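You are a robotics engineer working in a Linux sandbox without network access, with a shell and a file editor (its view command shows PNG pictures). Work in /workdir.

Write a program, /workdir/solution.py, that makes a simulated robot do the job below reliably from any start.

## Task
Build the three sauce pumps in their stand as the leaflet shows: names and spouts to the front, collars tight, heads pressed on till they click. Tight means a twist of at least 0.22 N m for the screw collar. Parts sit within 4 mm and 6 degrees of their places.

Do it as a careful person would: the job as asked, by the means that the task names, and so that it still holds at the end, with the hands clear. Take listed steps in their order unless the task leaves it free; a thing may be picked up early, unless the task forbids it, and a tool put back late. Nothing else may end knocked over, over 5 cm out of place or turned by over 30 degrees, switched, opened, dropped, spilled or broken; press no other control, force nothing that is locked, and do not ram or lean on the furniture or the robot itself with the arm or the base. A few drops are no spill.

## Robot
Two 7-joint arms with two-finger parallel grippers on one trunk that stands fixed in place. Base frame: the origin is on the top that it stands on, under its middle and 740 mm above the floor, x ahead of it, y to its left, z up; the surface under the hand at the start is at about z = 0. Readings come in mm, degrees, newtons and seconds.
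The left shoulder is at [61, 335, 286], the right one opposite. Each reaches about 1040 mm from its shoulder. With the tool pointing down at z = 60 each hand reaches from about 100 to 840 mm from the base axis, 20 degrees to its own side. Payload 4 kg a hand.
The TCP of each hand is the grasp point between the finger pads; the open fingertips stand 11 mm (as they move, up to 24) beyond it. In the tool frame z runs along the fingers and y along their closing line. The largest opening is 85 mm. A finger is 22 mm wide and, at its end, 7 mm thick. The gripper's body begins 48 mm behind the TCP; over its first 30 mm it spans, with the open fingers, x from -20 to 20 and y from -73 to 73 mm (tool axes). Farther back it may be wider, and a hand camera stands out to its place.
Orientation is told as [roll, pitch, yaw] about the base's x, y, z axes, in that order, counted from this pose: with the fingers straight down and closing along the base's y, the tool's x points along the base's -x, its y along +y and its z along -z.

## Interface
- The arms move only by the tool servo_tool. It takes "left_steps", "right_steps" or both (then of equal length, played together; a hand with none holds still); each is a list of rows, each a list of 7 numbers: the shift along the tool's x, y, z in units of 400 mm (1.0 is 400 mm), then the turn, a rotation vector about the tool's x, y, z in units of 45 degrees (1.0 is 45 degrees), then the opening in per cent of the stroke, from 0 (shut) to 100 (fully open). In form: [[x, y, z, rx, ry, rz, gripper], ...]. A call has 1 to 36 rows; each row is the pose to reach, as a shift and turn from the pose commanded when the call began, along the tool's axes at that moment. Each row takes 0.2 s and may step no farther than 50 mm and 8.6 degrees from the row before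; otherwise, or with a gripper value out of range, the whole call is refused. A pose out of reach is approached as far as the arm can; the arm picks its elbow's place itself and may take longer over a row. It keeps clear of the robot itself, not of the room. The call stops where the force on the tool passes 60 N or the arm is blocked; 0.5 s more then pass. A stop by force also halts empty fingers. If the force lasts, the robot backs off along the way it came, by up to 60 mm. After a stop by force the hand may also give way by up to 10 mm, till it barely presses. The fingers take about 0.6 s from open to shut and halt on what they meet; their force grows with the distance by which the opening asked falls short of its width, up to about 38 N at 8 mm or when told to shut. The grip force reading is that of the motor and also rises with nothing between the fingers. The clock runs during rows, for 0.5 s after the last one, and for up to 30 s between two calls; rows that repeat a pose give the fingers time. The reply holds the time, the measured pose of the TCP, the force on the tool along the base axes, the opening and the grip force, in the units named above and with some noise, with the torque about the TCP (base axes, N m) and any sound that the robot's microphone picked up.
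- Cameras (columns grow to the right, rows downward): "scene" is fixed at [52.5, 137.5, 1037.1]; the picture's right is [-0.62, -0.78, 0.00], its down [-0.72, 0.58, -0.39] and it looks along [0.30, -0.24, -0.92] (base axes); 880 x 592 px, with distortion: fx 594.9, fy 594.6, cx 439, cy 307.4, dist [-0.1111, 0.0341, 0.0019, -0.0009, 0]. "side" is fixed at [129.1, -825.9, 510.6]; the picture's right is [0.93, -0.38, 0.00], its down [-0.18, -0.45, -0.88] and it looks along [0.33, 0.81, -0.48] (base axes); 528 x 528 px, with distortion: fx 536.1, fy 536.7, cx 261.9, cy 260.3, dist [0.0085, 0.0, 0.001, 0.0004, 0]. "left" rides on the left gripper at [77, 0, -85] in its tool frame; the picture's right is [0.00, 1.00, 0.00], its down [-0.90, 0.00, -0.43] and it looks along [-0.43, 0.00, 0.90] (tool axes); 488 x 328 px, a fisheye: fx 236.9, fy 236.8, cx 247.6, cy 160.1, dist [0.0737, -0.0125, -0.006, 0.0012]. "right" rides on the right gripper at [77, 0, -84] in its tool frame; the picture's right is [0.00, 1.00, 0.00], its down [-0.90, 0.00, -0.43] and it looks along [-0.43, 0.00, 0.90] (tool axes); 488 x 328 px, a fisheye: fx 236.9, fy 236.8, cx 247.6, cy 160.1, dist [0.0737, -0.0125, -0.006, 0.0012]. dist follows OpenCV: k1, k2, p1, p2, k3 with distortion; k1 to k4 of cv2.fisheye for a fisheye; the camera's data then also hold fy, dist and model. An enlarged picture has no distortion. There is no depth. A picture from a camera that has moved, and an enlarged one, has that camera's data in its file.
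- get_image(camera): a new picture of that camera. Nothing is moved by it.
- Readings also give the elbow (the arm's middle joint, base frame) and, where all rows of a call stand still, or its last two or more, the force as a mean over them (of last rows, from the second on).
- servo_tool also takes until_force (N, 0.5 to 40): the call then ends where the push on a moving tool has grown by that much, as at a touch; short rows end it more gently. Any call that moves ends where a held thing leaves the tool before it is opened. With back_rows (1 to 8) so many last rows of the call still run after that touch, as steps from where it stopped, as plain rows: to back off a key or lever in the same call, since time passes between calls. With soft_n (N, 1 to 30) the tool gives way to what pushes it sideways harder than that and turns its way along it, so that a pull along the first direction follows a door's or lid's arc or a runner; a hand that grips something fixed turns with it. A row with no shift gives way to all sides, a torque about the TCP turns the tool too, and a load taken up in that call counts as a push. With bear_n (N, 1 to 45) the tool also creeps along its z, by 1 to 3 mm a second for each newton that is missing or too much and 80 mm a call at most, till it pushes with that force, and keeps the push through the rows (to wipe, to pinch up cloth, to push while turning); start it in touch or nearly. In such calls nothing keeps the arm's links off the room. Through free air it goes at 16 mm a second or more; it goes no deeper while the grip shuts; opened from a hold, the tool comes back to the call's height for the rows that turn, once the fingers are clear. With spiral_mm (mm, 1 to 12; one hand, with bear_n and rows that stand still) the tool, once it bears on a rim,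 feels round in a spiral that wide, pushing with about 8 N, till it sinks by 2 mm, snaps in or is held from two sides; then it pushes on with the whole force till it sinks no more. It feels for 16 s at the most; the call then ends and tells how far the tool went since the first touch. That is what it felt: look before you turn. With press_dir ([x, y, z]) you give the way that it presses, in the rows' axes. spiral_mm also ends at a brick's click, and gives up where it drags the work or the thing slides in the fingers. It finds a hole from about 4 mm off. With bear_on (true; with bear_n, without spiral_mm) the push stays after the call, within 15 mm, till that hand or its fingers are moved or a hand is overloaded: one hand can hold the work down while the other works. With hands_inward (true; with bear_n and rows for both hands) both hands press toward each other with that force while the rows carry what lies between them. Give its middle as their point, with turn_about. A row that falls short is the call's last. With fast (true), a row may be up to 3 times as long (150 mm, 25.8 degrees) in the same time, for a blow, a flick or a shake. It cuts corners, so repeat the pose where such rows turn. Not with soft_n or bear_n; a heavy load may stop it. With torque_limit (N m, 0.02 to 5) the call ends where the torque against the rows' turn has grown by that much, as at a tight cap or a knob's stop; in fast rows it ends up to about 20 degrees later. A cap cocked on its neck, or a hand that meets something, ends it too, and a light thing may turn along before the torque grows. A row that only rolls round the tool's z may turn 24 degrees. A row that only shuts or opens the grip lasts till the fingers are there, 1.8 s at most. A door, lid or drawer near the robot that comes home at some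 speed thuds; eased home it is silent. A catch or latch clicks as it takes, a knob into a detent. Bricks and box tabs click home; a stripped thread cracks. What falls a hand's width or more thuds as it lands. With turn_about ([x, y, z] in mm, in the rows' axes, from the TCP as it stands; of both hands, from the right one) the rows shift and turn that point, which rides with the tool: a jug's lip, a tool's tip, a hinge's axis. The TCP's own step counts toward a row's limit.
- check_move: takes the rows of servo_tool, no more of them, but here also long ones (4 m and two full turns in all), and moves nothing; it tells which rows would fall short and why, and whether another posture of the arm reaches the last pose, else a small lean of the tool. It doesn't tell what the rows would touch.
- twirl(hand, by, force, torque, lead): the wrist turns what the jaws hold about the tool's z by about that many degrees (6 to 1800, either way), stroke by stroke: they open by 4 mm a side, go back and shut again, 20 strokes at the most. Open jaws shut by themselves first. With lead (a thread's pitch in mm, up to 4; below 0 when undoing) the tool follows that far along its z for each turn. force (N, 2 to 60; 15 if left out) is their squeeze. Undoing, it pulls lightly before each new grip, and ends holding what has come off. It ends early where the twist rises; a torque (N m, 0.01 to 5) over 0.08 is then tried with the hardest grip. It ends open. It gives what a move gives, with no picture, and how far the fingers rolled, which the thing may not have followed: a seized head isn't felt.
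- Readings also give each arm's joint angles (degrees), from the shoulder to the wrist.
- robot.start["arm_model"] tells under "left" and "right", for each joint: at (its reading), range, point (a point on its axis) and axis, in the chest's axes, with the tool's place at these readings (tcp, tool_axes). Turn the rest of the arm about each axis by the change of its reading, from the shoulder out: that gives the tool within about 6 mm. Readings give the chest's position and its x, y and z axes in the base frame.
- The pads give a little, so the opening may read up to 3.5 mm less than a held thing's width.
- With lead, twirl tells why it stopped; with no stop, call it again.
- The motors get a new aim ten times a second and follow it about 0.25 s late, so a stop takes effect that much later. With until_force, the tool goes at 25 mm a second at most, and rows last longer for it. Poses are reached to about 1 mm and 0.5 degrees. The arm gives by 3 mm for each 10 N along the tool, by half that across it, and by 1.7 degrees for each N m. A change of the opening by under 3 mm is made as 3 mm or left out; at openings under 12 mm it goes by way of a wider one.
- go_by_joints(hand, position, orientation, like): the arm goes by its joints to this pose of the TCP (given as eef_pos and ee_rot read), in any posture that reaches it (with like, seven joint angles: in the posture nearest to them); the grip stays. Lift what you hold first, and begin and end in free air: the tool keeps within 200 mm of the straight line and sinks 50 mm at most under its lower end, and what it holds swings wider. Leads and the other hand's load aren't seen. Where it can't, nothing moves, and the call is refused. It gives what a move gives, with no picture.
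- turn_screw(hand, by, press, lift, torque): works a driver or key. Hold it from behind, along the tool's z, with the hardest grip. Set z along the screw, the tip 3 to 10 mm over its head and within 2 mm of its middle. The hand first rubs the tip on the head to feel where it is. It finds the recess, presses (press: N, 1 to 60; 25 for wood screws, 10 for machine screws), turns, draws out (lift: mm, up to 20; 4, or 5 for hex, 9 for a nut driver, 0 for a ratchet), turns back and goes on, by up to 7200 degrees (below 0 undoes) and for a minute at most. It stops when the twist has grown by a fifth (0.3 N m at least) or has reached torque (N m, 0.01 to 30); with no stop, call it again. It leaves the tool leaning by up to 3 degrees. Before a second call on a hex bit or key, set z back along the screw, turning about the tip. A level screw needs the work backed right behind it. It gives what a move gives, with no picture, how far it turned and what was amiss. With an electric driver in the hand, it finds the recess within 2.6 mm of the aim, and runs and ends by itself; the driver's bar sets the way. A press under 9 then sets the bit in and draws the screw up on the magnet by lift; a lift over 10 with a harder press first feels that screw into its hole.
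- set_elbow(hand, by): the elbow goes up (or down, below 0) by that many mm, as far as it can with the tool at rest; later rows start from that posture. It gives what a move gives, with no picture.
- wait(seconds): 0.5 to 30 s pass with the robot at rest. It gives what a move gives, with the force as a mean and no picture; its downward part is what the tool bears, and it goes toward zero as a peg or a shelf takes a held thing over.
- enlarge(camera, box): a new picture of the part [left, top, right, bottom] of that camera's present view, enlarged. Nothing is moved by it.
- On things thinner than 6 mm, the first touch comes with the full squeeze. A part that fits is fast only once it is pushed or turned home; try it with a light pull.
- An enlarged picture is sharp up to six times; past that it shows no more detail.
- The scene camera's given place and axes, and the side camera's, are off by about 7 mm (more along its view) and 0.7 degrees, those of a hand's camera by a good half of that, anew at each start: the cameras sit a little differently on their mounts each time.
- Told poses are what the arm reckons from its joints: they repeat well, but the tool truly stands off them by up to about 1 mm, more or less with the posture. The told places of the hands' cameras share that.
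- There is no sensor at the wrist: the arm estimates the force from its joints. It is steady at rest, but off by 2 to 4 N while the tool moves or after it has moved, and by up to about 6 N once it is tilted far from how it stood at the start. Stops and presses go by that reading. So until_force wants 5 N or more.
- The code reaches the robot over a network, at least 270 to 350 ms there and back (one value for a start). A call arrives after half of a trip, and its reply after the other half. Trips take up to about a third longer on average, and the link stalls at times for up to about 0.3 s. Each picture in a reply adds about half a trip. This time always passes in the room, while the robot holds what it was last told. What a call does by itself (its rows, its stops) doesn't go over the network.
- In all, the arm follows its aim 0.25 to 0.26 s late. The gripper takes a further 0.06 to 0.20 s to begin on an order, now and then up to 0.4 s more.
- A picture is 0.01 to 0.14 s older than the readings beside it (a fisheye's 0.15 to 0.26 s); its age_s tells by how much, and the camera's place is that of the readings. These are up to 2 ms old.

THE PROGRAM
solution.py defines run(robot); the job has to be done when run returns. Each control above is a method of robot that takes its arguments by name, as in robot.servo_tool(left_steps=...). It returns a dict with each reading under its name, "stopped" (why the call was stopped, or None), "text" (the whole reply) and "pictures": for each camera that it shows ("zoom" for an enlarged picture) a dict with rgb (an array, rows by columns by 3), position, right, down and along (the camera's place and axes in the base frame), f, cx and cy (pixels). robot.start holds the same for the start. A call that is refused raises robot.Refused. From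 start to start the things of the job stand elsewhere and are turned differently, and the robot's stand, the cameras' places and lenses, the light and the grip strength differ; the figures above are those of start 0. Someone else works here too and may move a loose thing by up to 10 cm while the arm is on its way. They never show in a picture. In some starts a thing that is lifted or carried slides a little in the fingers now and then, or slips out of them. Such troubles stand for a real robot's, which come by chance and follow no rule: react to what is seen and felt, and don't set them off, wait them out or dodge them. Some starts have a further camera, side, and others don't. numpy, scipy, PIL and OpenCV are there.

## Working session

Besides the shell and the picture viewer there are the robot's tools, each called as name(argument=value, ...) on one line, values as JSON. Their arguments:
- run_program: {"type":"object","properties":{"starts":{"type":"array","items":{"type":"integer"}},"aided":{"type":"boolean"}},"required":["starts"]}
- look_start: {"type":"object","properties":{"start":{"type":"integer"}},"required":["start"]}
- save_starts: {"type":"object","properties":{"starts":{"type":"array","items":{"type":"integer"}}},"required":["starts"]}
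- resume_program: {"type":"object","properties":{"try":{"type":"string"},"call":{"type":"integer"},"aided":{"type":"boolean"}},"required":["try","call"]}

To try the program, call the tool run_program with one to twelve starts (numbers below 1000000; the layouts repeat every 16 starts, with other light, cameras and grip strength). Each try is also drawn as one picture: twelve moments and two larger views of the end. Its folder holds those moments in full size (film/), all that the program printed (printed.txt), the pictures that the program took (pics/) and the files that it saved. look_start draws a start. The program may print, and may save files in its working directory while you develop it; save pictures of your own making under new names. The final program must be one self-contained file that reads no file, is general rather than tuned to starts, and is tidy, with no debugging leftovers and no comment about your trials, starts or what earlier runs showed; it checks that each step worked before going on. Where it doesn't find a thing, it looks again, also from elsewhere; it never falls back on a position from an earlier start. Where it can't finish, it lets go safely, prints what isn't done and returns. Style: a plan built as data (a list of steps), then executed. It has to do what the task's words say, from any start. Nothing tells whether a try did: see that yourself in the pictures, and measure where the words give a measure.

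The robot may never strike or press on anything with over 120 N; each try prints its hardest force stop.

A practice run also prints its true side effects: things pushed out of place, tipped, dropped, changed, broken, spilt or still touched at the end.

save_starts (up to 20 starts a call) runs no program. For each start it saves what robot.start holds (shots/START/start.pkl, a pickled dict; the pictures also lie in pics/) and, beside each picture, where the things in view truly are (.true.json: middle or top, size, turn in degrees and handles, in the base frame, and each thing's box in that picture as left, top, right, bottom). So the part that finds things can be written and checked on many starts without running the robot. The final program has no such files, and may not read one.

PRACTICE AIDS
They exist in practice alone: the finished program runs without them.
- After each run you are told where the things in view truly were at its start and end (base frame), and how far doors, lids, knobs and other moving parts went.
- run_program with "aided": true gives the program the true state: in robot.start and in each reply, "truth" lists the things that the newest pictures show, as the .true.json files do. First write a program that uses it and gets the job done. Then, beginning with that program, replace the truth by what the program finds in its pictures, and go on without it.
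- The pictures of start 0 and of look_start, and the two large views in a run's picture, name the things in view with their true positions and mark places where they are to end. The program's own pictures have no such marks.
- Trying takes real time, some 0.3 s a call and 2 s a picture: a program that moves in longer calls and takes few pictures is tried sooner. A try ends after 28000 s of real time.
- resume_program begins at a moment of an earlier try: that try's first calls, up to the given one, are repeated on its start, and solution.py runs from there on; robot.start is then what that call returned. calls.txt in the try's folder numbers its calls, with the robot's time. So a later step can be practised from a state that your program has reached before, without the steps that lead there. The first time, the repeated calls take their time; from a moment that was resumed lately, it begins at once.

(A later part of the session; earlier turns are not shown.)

```bash
cd /workdir; ls dev/src; wc -l dev/src/*.py solution.py; grep -n "def likeness_map" -A32 dev/src/c_sfind.py
```

```text
a_geom.py
b_model.py
c_see.py
c_seek.py
c_sfind.py
d_kin.py
e_room.py
f_arm.py
g_hold.py
h_job.py
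    67 dev/src/a_geom.py
   207 dev/src/b_model.py
   184 dev/src/c_see.py
    80 dev/src/c_seek.py
   168 dev/src/c_sfind.py
    70 dev/src/d_kin.py
   112 dev/src/e_room.py
   176 dev/src/f_arm.py
   132 dev/src/g_hold.py
   721 dev/src/h_job.py
  1909 solution.py
  3826 total
67:def likeness_map(part, views, known, corner, cell):
68-    """For a block of cells over the table, how well the views agree that a part's tone is there."""
69-    votes, counts = np.zeros((2, 91, 91, 30))
70-    for view, level in itertools.product(views, range(votes.shape[2])):
71-        spots = corner + cell * np.insert(np.indices(votes.shape[:2]).reshape(2, -1).T, 2, level, axis=1)
72-        seen = view.shows(spots, known)
73-        if seen.sum() > 300:
74-            tones = view.tones(view.project(spots))[:, 0]
75-            votes[..., level] += (seen * likeness(part, tones - np.median(tones[seen], axis=0))).reshape(91, 91)
76-            counts[..., level] += seen.reshape(91, 91)
77-    return (votes / (counts + 1)) ** 2
78-
79-
80-def find_fallen(part, views, known, room):
81-    """Copies of a part that has come to rest anyhow near where it was: found by its tone, then by its edges."""
82-    cell, corner = 4.0, np.r_[part.pose[:2, 3] - 180, 2]
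83-    chances = likeness_map(part, views, known, corner, cell)
84-    blobs = ndimage.gaussian_filter(chances, 2, mode="constant")
85-    spots = corner + cell * np.argwhere((blobs == ndimage.maximum_filter(blobs, 9)) & (blobs > 0.01))
86-    spots = sorted(spots[room.fall(spots[:, None]) < 60],
87-                   key=lambda spot: -blobs[tuple(np.int32((spot - corner) / cell))])
88-    surface, random, found = cloud_of(part.solids, 6), np.random.default_rng(), []
89-    for spot in spots[:3]:
90-        poses = np.tile(np.eye(4), (4000, 1, 1))
91-        poses[:, :3, :3] = Rotation.random(len(poses), random).as_matrix()
92-        poses[:, :3, 3] = random.normal(spot, 8, (len(poses), 3)) - poses[:, :3, :3] @ surface.mean(0)
93-        clouds = np.array([moved(pose, surface) for pose in poses])
94-        falls = np.outer(room.fall(clouds), [0, 0, 1])
95-        poses[:, :3, 3] -= falls
96-        merit = ndimage.map_coordinates(chances, ((clouds - falls[:, None] - corner) / cell).T, order=1).mean(0)
97-        found.append(fit_at_rest(part, views, known, poses[np.argsort(-merit)[:40]], room))
98-    return [copy for copy in found if is_likely(copy, known)]
99-
```

```bash
cd /workdir; cat dev/mk.sh; cat dev/ed.py; cat dev/t76.py; ls runs | tail -30
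```

```text
cd /workdir && cat dev/src/*.py "$@" > solution.py && python3 -m py_compile solution.py && wc -l solution.py
class Ed:
    def __init__(s,name): s.p='/workdir/dev/'+(name if name.startswith('log') else 'src/'+name)+'.py'; s.s=open(s.p).read()
    def __enter__(s): return s
    def __exit__(s,t,*a):
        if t is None: open(s.p,'w').write(s.s)
    def sub(s,a,b):
        assert a in s.s,a
        s.s=s.s.replace(a,b)
    def cut(s,a,b,new):
        i=s.s.index(a); j=s.s.index(b,i) if b else len(s.s); s.s=s.s[:i]+new+s.s[j:]
from off import *
import re
CASES=[('037_start113',89,'head',(436,-402,27)),('037_start113',187,'collar',(449,-307,24)),('037_start122',185,'head',(335,-455,20)),('037_start111',269,'head',None)]
def setup(run,i0,kind,n=6):
    vs=load2(run); W=[mk(vs[i]) for i in range(i0,i0+n)]; kit=W[0].kit
    part=max((p for p in kit if p.kind==kind and p.pose[2,3]>85),key=lambda p:-abs(lean_of(p.pose))+p.pose[2,3]*0) 
    c=[p for p in kit if p.kind==kind and p.pose[2,3]>85]
    # tone: from the pick pictures
    j=max(j for j in range(i0) if vs[j]['tag'].endswith('pick')); P=[mk(vs[j-1]),mk(vs[j])]
    idx=[k for k,p in enumerate(kit) if p is part][0]
    part.tone=tint(P[1].kit[idx],P,P[1].kit)
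    first=[v for v in vs if not v['tag'].startswith('survey')][0]
    work=np.vstack([Part(k,T).cloud(100) for k,n,T in first['kit']])
    known=[p for p in kit if p is not part]
    return part,W,known,Room(known,work),len(c)
if __name__=='__main__':
  for run,i0,kind,true in CASES[int(sys.argv[1])::2]:
    part,W,known,room,n=setup(run,i0,kind)
    print(run,pp(part),n,'tone',part.tone,'true',true)
    cell,corner=4.0,np.r_[part.pose[:2,3]-180,2]
    chances=likeness_map(part,W,known,corner,cell)
    blobs=ndimage.gaussian_filter(chances,2,mode="constant")
    spots=corner+cell*np.argwhere((blobs==ndimage.maximum_filter(blobs,9))&(blobs>0.003))
    for s in sorted(spots,key=lambda s:-blobs[tuple(np.int32((s-corner)/cell))])[:7]: print('  spot',s,'%.3f'%blobs[tuple(np.int32((s-corner)/cell))],'fall %.0f'%room.fall(s[None]))
    G=find_fallen.__globals__; il=G['is_likely']
    def spy(p,k):
        r=il(p,k); print('  cand',p.cloud(3).mean(0).round(),pp(p),'tone',p.tone,'share %.2f'%max(p.share_in(o)+o.share_in(p) for o in k),r,flush=True); return r
    G['is_likely']=spy; t=time.time(); find_fallen(part,W,known,room); G['is_likely']=il; print('  %.0f s'%(time.time()-t))
029_start122
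029_start123
030_start109
031_start124
031_start125
031_start126
031_start127
031_start128
031_start129
031_start130
031_start133
032_start127
033_start110
033_start113
033_start122
033_start127
034_start131
034_start132
034_start134
034_start135
034_start136
034_start137
034_start138
034_start139
035_start136
036_start136
037_start104
037_start111
037_start113
037_start122
```

```bash
cd /workdir; cat dev/src/a_geom.py dev/src/b_model.py dev/src/c_see.py
```

```text
"""Builds the three sauce pumps in their stand, as the leaflet shows.

The hand cameras survey the table and fit edge models of the parts to what they see. The
job is a list of steps, one for each part; a step looks again at its part and its place,
picks an arm and a grasp, sets the part in and checks the result by touch and by sight.
Lengths are in mm, angles in degrees, and poses are 4 x 4 matrices in the base frame.
"""
import itertools
from contextlib import suppress
from dataclasses import dataclass, replace
from functools import lru_cache

import cv2
import numpy as np
from scipy import fft, ndimage
from scipy.spatial.transform import Rotation

inv = np.linalg.inv
norm = np.linalg.norm


# ------------------------------------------------------------------------------ geometry

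def frame(x=0.0, y=0.0, z=0.0, yaw=0.0, pitch=0.0, roll=0.0):
    (cy, cp, cr), (sy, sp, sr) = (f(np.radians([yaw, pitch, roll])) for f in (np.cos, np.sin))
    return np.array([[cy * cp, cy * sp * sr - sy * cr, cy * sp * cr + sy * sr, x],
                     [sy * cp, sy * sp * sr + cy * cr, sy * sp * cr - cy * sr, y],
                     [-sp, cp * sr, cp * cr, z],
                     [0.0, 0.0, 0.0, 1.0]])


def twist(motion):
    """The pose made of a shift and a rotation vector."""
    pose = frame(*motion[:3])
    pose[:3, :3] = cv2.Rodrigues(np.radians(np.array(motion[3:], float)))[0]
    return pose


def motion_of(pose):
    return np.r_[pose[:3, 3], Rotation.from_matrix(pose[:3, :3]).as_rotvec(degrees=True)]


def moved(pose, points):
    return points @ pose[:3, :3].T + pose[:3, 3]


def raised(pose, height):
    return frame(z=height) @ pose


def yaw_of(pose):
    return np.degrees(np.arctan2(pose[1, 0], pose[0, 0]))


def lean_of(pose):
    return np.degrees(np.arccos(np.clip(pose[2, 2], -1, 1)))


def wrap(angle):
    return (angle + 180) % 360 - 180


def unit(vectors):
    return vectors / np.maximum(norm(vectors, axis=-1, keepdims=True), 1e-9)


DOWN = frame(pitch=180)


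# ---------------------------------------------------------------------------- part models

@dataclass(frozen=True)
class Solid:
    """An upright box with rounded corners, or a cylinder.

    A hollow one is only a rim at z1. A well is sunk into its top: two half widths and the floor's height.
    """
    half_x: float
    half_y: float
    z0: float
    z1: float
    corner: float = 0.0
    fillet: float = 0.0
    place: tuple = ()
    hollow: bool = False
    drawn: bool = True
    well: tuple = ()

    @lru_cache(None)
    def pose(self):
        return frame(*self.place)

    def in_well(self, points):
        return (np.abs(points[:, :2]) < self.well[:2]).all(1) & (points[:, 2] > self.well[2])

    @lru_cache(None)
    def outline(self, step):
        """Points round the cross-section and their outward normals."""
        core = np.array([self.half_x - self.corner, self.half_y - self.corner, 0])
        points, normals = [], []
        for quarter in range(4):
            axes = frame(yaw=90 * quarter)[:3, :3]
            out, along = np.abs(axes.T @ core)[:2]
            count, arc = round(2 * along / step), round(1.57 * self.corner / min(step, 1.5))
            for s in (np.arange(count) + 0.5) / max(count, 1):
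                points.append(axes @ [out + self.corner, along * (2 * s - 1), 0])
                normals.append(axes[:, 0])
            for s in (np.arange(arc) + 0.5) / max(arc, 1) * np.pi / 2:
                normals.append(axes @ [np.cos(s), np.sin(s), 0])
                points.append(axes @ [out, along, 0] + self.corner * normals[-1])
        return np.array(points), np.array(normals)

    def edges(self, eye, step):
        """Points and tangents of the edges that face an eye, both in the part's frame."""
        eye = moved(inv(self.pose()), eye)
        outline, normals = self.outline(step)
        up = np.sign(self.z1 - self.z0)
        points, tangents = [], []
        for z, sign in ((self.z1, up),) if self.hollow else ((self.z1, up), (self.z0, -up)):
            core = outline - self.fillet * normals + [0, 0, z - sign * self.fillet]
            side, cap = ((eye - core) * normals).sum(1), (eye[2] - core[:, 2]) * sign
            seen = cap > 0 if self.hollow else (side * cap < 0) | ((cap > 0) & (self.fillet < 1.3))
            side, cap = np.where(side * cap < 0, np.abs([side, cap]), 1.0)
            bulge = unit(cap[:, None] * normals + side[:, None] * [0, 0, sign])
            points.append((core + self.fillet * bulge)[seen])
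            tangents.append(np.cross([0, 0, 1], normals[seen]))
        heights = np.arange(self.z0 + self.fillet + 1, self.z1 - self.fillet - 1, step)
        for signs in () if self.hollow else itertools.product((1, -1), (1, -1), (0,)):
            core = np.multiply(signs, [self.half_x - self.corner, self.half_y - self.corner, 0])
            across = unit(np.cross([0, 0, 1], eye - core))
            if across[0] * across[1] * signs[0] * signs[1] > 0:
                points.append(core + self.corner * np.abs(across) * signs + np.outer(heights, [0, 0, 1]))
                tangents.append(np.tile([0.0, 0, 1], (len(heights), 1)))
        return moved(self.pose(), np.vstack(points)), np.vstack(tangents) @ self.pose()[:3, :3].T

    def hides(self, points, eye):
        """Which points, in the part's frame, have this solid between them and the eye."""
        local, centre = inv(self.pose()), [0, 0, (self.z0 + self.z1) / 2]
        start = moved(local, points) - centre
        ray = (eye - points) @ local[:3, :3].T + 1e-9
        shrink = 0.3 + 0.4 * self.fillet
        half = np.array([self.half_x, self.half_y, (self.z1 - self.z0) / 2]) - shrink
        radius = np.hypot(self.half_x - self.corner, self.half_y - self.corner) + self.corner - shrink
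        one, two = (-half - start) / ray, (half - start) / ray
        length = (ray[:, :2] ** 2).sum(1)
        middle = -(start[:, :2] * ray[:, :2]).sum(1) / length
        chord = np.sqrt(np.maximum(middle ** 2 - ((start[:, :2] ** 2).sum(1) - radius ** 2) / length, 0))
        enter = np.maximum(np.minimum(one, two).max(1), middle - chord).clip(0)
        leave = np.minimum(np.maximum(one, two).min(1), middle + chord).clip(None, 1)
        if self.well:
            first, last = (self.in_well(centre + start + share[:, None] * ray) for share in (enter, leave))
            return (enter < leave) & ~(first & last)
        return enter < leave

    @lru_cache(None)
    def cloud(self, step):
        """Points all over the surface, in the part's frame."""
        spread = lambda low, high: np.linspace(low, high, int((high - low) / step) + 2)
        xs, ys = spread(-self.half_x, self.half_x), spread(-self.half_y, self.half_y)
        grid = np.stack(np.meshgrid(xs, ys, spread(self.z0, self.z1), indexing="ij"), -1)
        shell = np.ones(grid.shape[:3], bool)
        shell[1:-1, 1:-1, 1:-1] = False
        points = grid[shell]
        core = np.array([self.half_x, self.half_y]) - self.corner
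        inner = np.clip(points[:, :2], -core, core)
        outer = points[:, :2] - inner
        points[:, :2] = inner + unit(outer) * np.minimum(norm(outer, axis=1), self.corner)[:, None]
        if self.well:
            points[self.in_well(points), 2] = self.well[2]
        return moved(self.pose(), points)


def rod(radius, z0, z1, **options):
    return Solid(radius, radius, z0, z1, radius, **options)


def rim(radius, z, **options):
    return rod(radius, z - 1, z, hollow=True, **options)


def sheet(low, high, half_width, **options):
    """A rectangle on the leaflet, measured up its slope."""
    x, _, z = moved(frame(z=6, pitch=60.5), np.array([-(low + high) / 2, 0, 0]))
    return Solid((high - low) / 2, half_width, -2, 0, place=(x, 0, z, 0, 60.5), **options)


def gripper(width):
    """The hand, in the tool frame, with its fingers this far apart."""
    tip = fingertip(width)
    solids = [Solid(36, 44, -150, -72, 25), Solid(14, 14, -100, -70, place=(77, 0)),
              Solid(25, 16, -125, -92, place=(55, 0)), rod(48, -320, -150),
              Solid(25, 30, -190, -145, place=(65, 0)), Solid(20, 40, -80, -48)]
    for sign in (1, -1):
        span = lambda half_x, y0, y1, z0, z1: Solid(half_x, (y1 - y0) / 2, z0, z1,
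                                                    place=(0, sign * (y0 + y1) / 2))
        knuckle = 64 + width / 9
        solids += [span(11, width / 2, width / 2 + 7, tip - 8, tip),
                   span(11, width / 2, width / 2 + 14, tip - 38, tip - 8),
                   span(20, width / 2 + 2, width / 2 + 14, tip - 58, tip - 38),
                   span(14, width / 2 + 14, width / 2 + 31, tip - 58, tip - 42),
                   span(20, 10, max(40, width / 2 + 14), -85, tip - 58),
                   span(14, 10, (width / 2 + 31 + knuckle) / 2, tip - 70, tip - 58),
                   span(14, 10, knuckle, -85, tip - 70)]
    return tuple(solids)


def fingertip(width):
    """How far the fingertips stand beyond the TCP."""
    return np.sqrt(57.5 ** 2 - (width / 2 - 5.5) ** 2) - 33


PITCH, COLUMN = 88.0, 100.7
POCKET_X, POCKET_FLOOR = -26.3, 8.0
RECESS_X, RECESS_FLOOR = 39.3, 6.0
LEDGES = (RECESS_FLOOR, 13.0, 26.0)  # the levels of the stand

SHAPES = {
    "stand": (Solid(39.5, 135, 0, 26, place=(-26.5, 0)),
              Solid(26.5, 135, 0, 13, place=(39.5, 0), well=(20.5, 126.5, RECESS_FLOOR)),
              Solid(20.5, 126.5, RECESS_FLOOR, 13, place=(RECESS_X, 0), hollow=True),
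              *(Solid(29.3, 29.3, POCKET_FLOOR, 26, place=(POCKET_X, y), hollow=True)
                for y in (-PITCH, 0, PITCH))),
    "crock": (Solid(28, 28, 0, 62, 4, 4), rod(18.75, 60, 78, fillet=0.5), rim(16, 78)),
    "barrel": (rod(4, 0, 33), rod(11, 38, 59), rod(14.75, 63, 68, drawn=False), rod(18.2, 68, 70.2),
               rod(10.1, 70.2, 88.7), rim(9.2, 90), rim(7.5, 90), rim(6.45, 88.7)),
    "collar": (rod(23.6, 0, 15.5), rim(22.1, 17), rim(11.25, 17), rod(20.3, 14, 0, hollow=True)),
    "plunger": (rod(6, 0, 42.1), rod(4, 42.1, 49), rim(3, 50)),
    "head": (rod(13, 0, 17), rim(11.5, 19.2), rod(3.75, 13, 52.9, place=(0, 0, 14.05, 0, 90.6)),
             rod(3.75, 0, 9.7, place=(52.9, 0, 12.5, 0, 140))),
    "pan": (Solid(18, 124, 0, 17, 4, 1.5), Solid(19, 125, 16.5, 18, 4), Solid(17, 123, 2, 18, 2, hollow=True)),
    "plunger rack": (Solid(16, 95, 0, 18),),
    "barrel rack": (Solid(23, 95, 0, 74), *(rim(16, 74, place=(0, y)) for y in (-66, 0, 66))),
    "leaflet": (sheet(0, 300, 210), sheet(8, 270, 201.5, hollow=True), sheet(94, 182, 201.5, hollow=True),
                sheet(94, 270, COLUMN, hollow=True)),
}
SHAPES["full rack"] = SHAPES["plunger rack"] + tuple(
    rod(radius, z0, z1, place=(0, y)) for y in (-66, 0, 66) for radius, z0, z1 in ((6, 18, 47), (4, 47, 55)))
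SYMMETRY = {"stand": 360, "crock": 90, "barrel": 0, "collar": 0, "plunger": 0, "head": 360, "pan": 180,
            "plunger rack": 180, "full rack": 180, "barrel rack": 180}
ROUND = [kind for kind, period in SYMMETRY.items() if not period]


@dataclass(eq=False)
class Part:
    """A thing on the table. Its frame has z up its axis and x toward its front.

    Its score is 0 while it is lost; misses are the poses at which it was looked for in vain.
    """
    kind: str
    pose: np.ndarray
    score: float = 0.0
    name: str = ""
    tone: tuple = (0.0, -0.25, 0.35)
    misses: tuple = ()

    @property
    def solids(self):
        return SHAPES[self.kind]

    def cloud(self, step):
        return moved(self.pose, cloud_of(self.solids, step))

    def share_in(self, other):
        """The share of this part's surface that lies within another part."""
        if other.kind == self.kind and norm((other.pose - self.pose)[:3, 3]) < 8:
            return 1.0
        points = moved(inv(other.pose), self.cloud(6))
        return np.any([solid.hides(points, points + 0.01) for solid in other.solids if not solid.hollow],
                      axis=0).mean()


@lru_cache(64)
def cloud_of(solids, step):
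    return np.vstack([solid.cloud(step) for solid in solids if not solid.hollow])


# -------------------------------------------------------------------------------- seeing

FLAT, UPRIGHT, FREE = (0, 1, 5), (0, 1, 2, 5), (0, 1, 2, 3, 4, 5)


class View:
    """An undistorted picture, with the hand that took it. mount corrects the told camera pose.

    Its tones are the logarithms of brightness, redness and blueness, packed as whole numbers.
    """

    STEPS = np.float32(4096)

    def __init__(self, picture, mount, tool, width):
        self.told, self.mount = np.eye(4), mount
        self.told[:3] = np.array([picture[key] for key in ("right", "down", "along", "position")]).T
        self.f, self.centre = picture["f"], np.array([picture["cx"], picture["cy"]])
        self.tool, self.width = tool, width
        self.hand = [moved(tool, solid.cloud(100)) for solid in gripper(round(width))[5:]]
        self.mask, self.masked_for = None, 0
        self.size = np.array(picture["rgb"].shape[1::-1])
        light = np.log(np.sqrt(cv2.GaussianBlur(np.float32(picture["rgb"]) ** 2, (0, 0), 0.8)) + 30)
        tones = light @ np.float32([[0.33, 2, 0], [0.34, -2, -2], [0.33, 0, 2]])
        slopes = [cv2.Sobel(tones, -1, dx, 1 - dx, scale=1 / 8) for dx in (1, 0)]
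        self.noise = float(np.median(norm(np.dstack(slopes), axis=2))) + 0.002
        self.packed = np.int16(tones * self.STEPS)

    @property
    def pose(self):
        return self.told @ self.mount

    def project(self, points):
        local = moved(inv(self.pose), points)
        return local[..., :2] / np.maximum(local[..., 2:], 1) * self.f + self.centre

    def sample(self, image, pixels):
        pixels = np.float32(pixels).reshape(len(pixels), -1, 2)
        return cv2.remap(image, pixels, None, cv2.INTER_LINEAR, borderMode=cv2.BORDER_REPLICATE)

    def tones(self, pixels):
        return self.sample(self.packed, pixels) / self.STEPS

    def shows(self, points, parts=()):
        """Which points lie in the picture and behind neither the hand nor one of the parts."""
        pixels = self.project(points)
        seen = ((pixels > 3) & (pixels < self.size - 4)).all(1)
        eye = self.pose[:3, 3]
        if seen.any():
            x, y, z = moved(inv(self.tool), points[seen]).T
            between_pads = (np.abs(y) < self.width / 2 + 0.5) & (x > -0.9 * z - 45)
            seen[seen] = between_pads | (self.sample(self.clear(), pixels[seen])[:, 0] > 0)
        for part in parts:
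            local = inv(part.pose)
            for solid in part.solids:
                if seen.any() and not solid.hollow:
                    seen[seen] = ~solid.hides(moved(local, points[seen]), moved(local, eye))
        return seen

    def clear(self):
        """A mask of the picture without the hand."""
        if np.abs(self.mount - self.masked_for).max() > 0.5:
            self.mask, self.masked_for = np.ones(self.size[::-1], np.uint8), self.mount.copy()
            for corners in self.hand:
                hull = cv2.convexHull(np.int32(self.project(corners)))
                cv2.fillConvexPoly(self.mask, hull, 0)
                cv2.polylines(self.mask, [hull], True, 0, int(self.f / 50) + 1)
        return self.mask

    def edges(self, part, parts, step):
        """The part's visible edge points, their picture normals, and pixels per mm of shift."""
        eye = moved(inv(part.pose), self.pose[:3, 3])
        found = [solid.edges(eye, step) for solid in part.solids if solid.drawn]
        points = moved(part.pose, np.vstack([points for points, _ in found]))
        tangents = np.vstack([tangents for _, tangents in found]) @ part.pose[:3, :3].T
        seen = self.shows(points, {part, *parts})
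        points, tangents = points[seen], tangents[seen]
        pixels = self.project(points)
        normals = unit(self.project(points + 0.1 * tangents) - pixels)[:, ::-1] * [1, -1]
        gains = ((self.project(points[:, None] + 0.1 * np.eye(3)) - pixels[:, None])
                 * normals[:, None]).sum(2) * 10
        return points, pixels, normals, gains

    def match(self, pixels, normals, reach):
        """For each edge point, the offset to the best picture edge within reach, and its merit."""
        steps = np.linspace(-1, 1, 25)
        line = pixels[:, None] + (steps[:, None] * (normals * reach[:, None])[:, None])
        forth, aside = 0.8 * normals[:, None], 0.8 * normals[:, None, ::-1] * [1, -1]
        a, b, c, d = (self.tones(line + i * forth + j * aside) for i in (1, -1) for j in (1, -1))
        across, along = norm(a + b - c - d, axis=2) / 3.2, norm(a - b + c - d, axis=2) / 3.2
        merit = across ** 2 / (across ** 2 + 6 * along ** 2 + (2 * self.noise) ** 2)
        linear = across * np.exp(0.6 * (a + b + c + d)[..., 0])
        before, here, after = linear[:, :-2], linear[:, 1:-1], linear[:, 2:]
        peaks = (here > before) & (here >= after)
        best = np.argmax(peaks * (merit * across ** 0.3 * np.exp(-1.5 * steps ** 2))[:, 1:-1], axis=1)
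        pick = np.arange(len(best)), best
        fraction = 0.5 * (before - after)[pick] / np.minimum((before - 2 * here + after)[pick], -1e-9)
        return ((steps[best + 1] + np.clip(fraction, -0.5, 0.5) / 12) * reach,
                (peaks * merit[:, 1:-1])[pick])


def fit(parts, views, others=(), reaches=(4, 2.5, 1.5, 1, 1), freedom=FLAT, axes=None, mount=None):
    """Moves parts (and a camera's mount, if given) till their edges lie on the pictures' edges.

    The parts move in the given degrees of freedom of `axes`, or else of a level frame at
    their middle. Each part's score is the share of its visible edges that the pictures show.
    """
    count = 6 * len(parts) + 6
    for reach in reaches:
        free = [6 * i + j for i in range(len(parts)) for j in freedom]
        if mount is not None:
            free += range(count - 6, count if reach < 5 else count - 3)
        normal, pull = np.eye(count) * 0.3, np.zeros(count)
        pivots = [frame(*part.cloud(100).mean(0)) if axes is None else axes for part in parts]
        for i, (part, pivot) in enumerate(zip(parts, pivots)):
            met = total = 0.0
            for view in views:
                points, pixels, normals, gains = view.edges(part, [*parts, *others], step_for(part))
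                if len(points) < 8:
                    continue
                scale = norm(gains, axis=1)
                span = np.maximum(reach * scale, 2.5)
                offsets, merit = view.match(pixels, normals, span)
                rows = np.zeros((len(points), count))
                rows[:, 6 * i:6 * i + 6] = leverage(pivot, points, gains)
                if view.mount is mount:
                    rows[:, -6:] = -leverage(view.pose, points, gains)
                weights = merit / (1 + (offsets / (0.35 * span)) ** 2) / (1 + (0.3 * scale) ** 2)
                normal += (rows.T * weights) @ rows
                pull += (rows.T * weights) @ offsets
                met += (scale * merit * np.exp(-(offsets / (1.2 + 0.5 * scale)) ** 2)).sum()
                total += scale.sum()
            part.score = met / (total + 10)
        change = np.zeros(count)
        change[free] = np.linalg.solve(normal[np.ix_(free, free)], pull[free])
        for i, (part, pivot) in enumerate(zip(parts, pivots)):
            pose = pivot @ twist(change[6 * i:6 * i + 6]) @ inv(pivot) @ part.pose
            part.pose = pose @ frame(yaw=-yaw_of(inv(part.pose) @ pose)) if part.kind in ROUND else pose
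        if mount is not None:
            mount[:] = mount @ twist(change[-6:])


def leverage(pivot, points, gains):
    """Pixels that edge points move for each mm and degree of motion in a pivot's axes."""
    turns = np.radians(np.cross(points - pivot[:3, 3], gains))
    return np.hstack([gains @ pivot[:3, :3], turns @ pivot[:3, :3]])


def step_for(part):
    return float(np.clip(round(max(solid.half_y for solid in part.solids) / 14), 1, 6))


def best_fit(part, views, others, starts, allowed=bool, **options):
    """A copy of the part, fitted from the best of several starting poses. One that isn't allowed scores 0."""
    copies = [replace(part, pose=start) for start in starts]
    for copy in copies:
        fit([copy], views, [other for other in others if other is not part], **options)
        copy.score *= allowed(copy)
    return max(copies, key=lambda copy: copy.score)


def near(pose, spread):
    return [frame(x, y) @ pose for x, y in spread * np.array([[0, 0], [1, 0], [-1, 0], [0, 1], [0, -1]])]


def tilted(pose):
    return [pose @ frame(z=40) @ twist([0, 0, 0, *turn[:2, 3], 0]) @ frame(z=-40) for turn in near(frame(), 7)]


def all_near(pose, spread, step=1.2):
    return [frame(x, y) @ pose for x, y in itertools.product(np.arange(-spread, spread + 0.1, step), repeat=2)]


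def calibrate(mount, parts, views):
    """Finds how a camera truly sits on its hand, from views of the same parts all round."""
    results = []
    for shift in np.vstack([np.zeros(3), np.diag([5, 5, 8]), np.diag([-5, -5, -8])]):
        mount[:], copies = frame(*shift), [replace(part) for part in parts]
        fit(copies, views, reaches=(16, 12, 12, 8, 8, 6, 4, 3, 2, 1.5, 1, 1), mount=mount)
        results.append((sum(copy.score for copy in copies), mount.copy(), copies))
    _, mount[:], copies = max(results, key=lambda result: result[0])
    for part, copy in zip(parts, copies):
        part.pose = copy.pose if copy.score > 0.4 else part.pose
```

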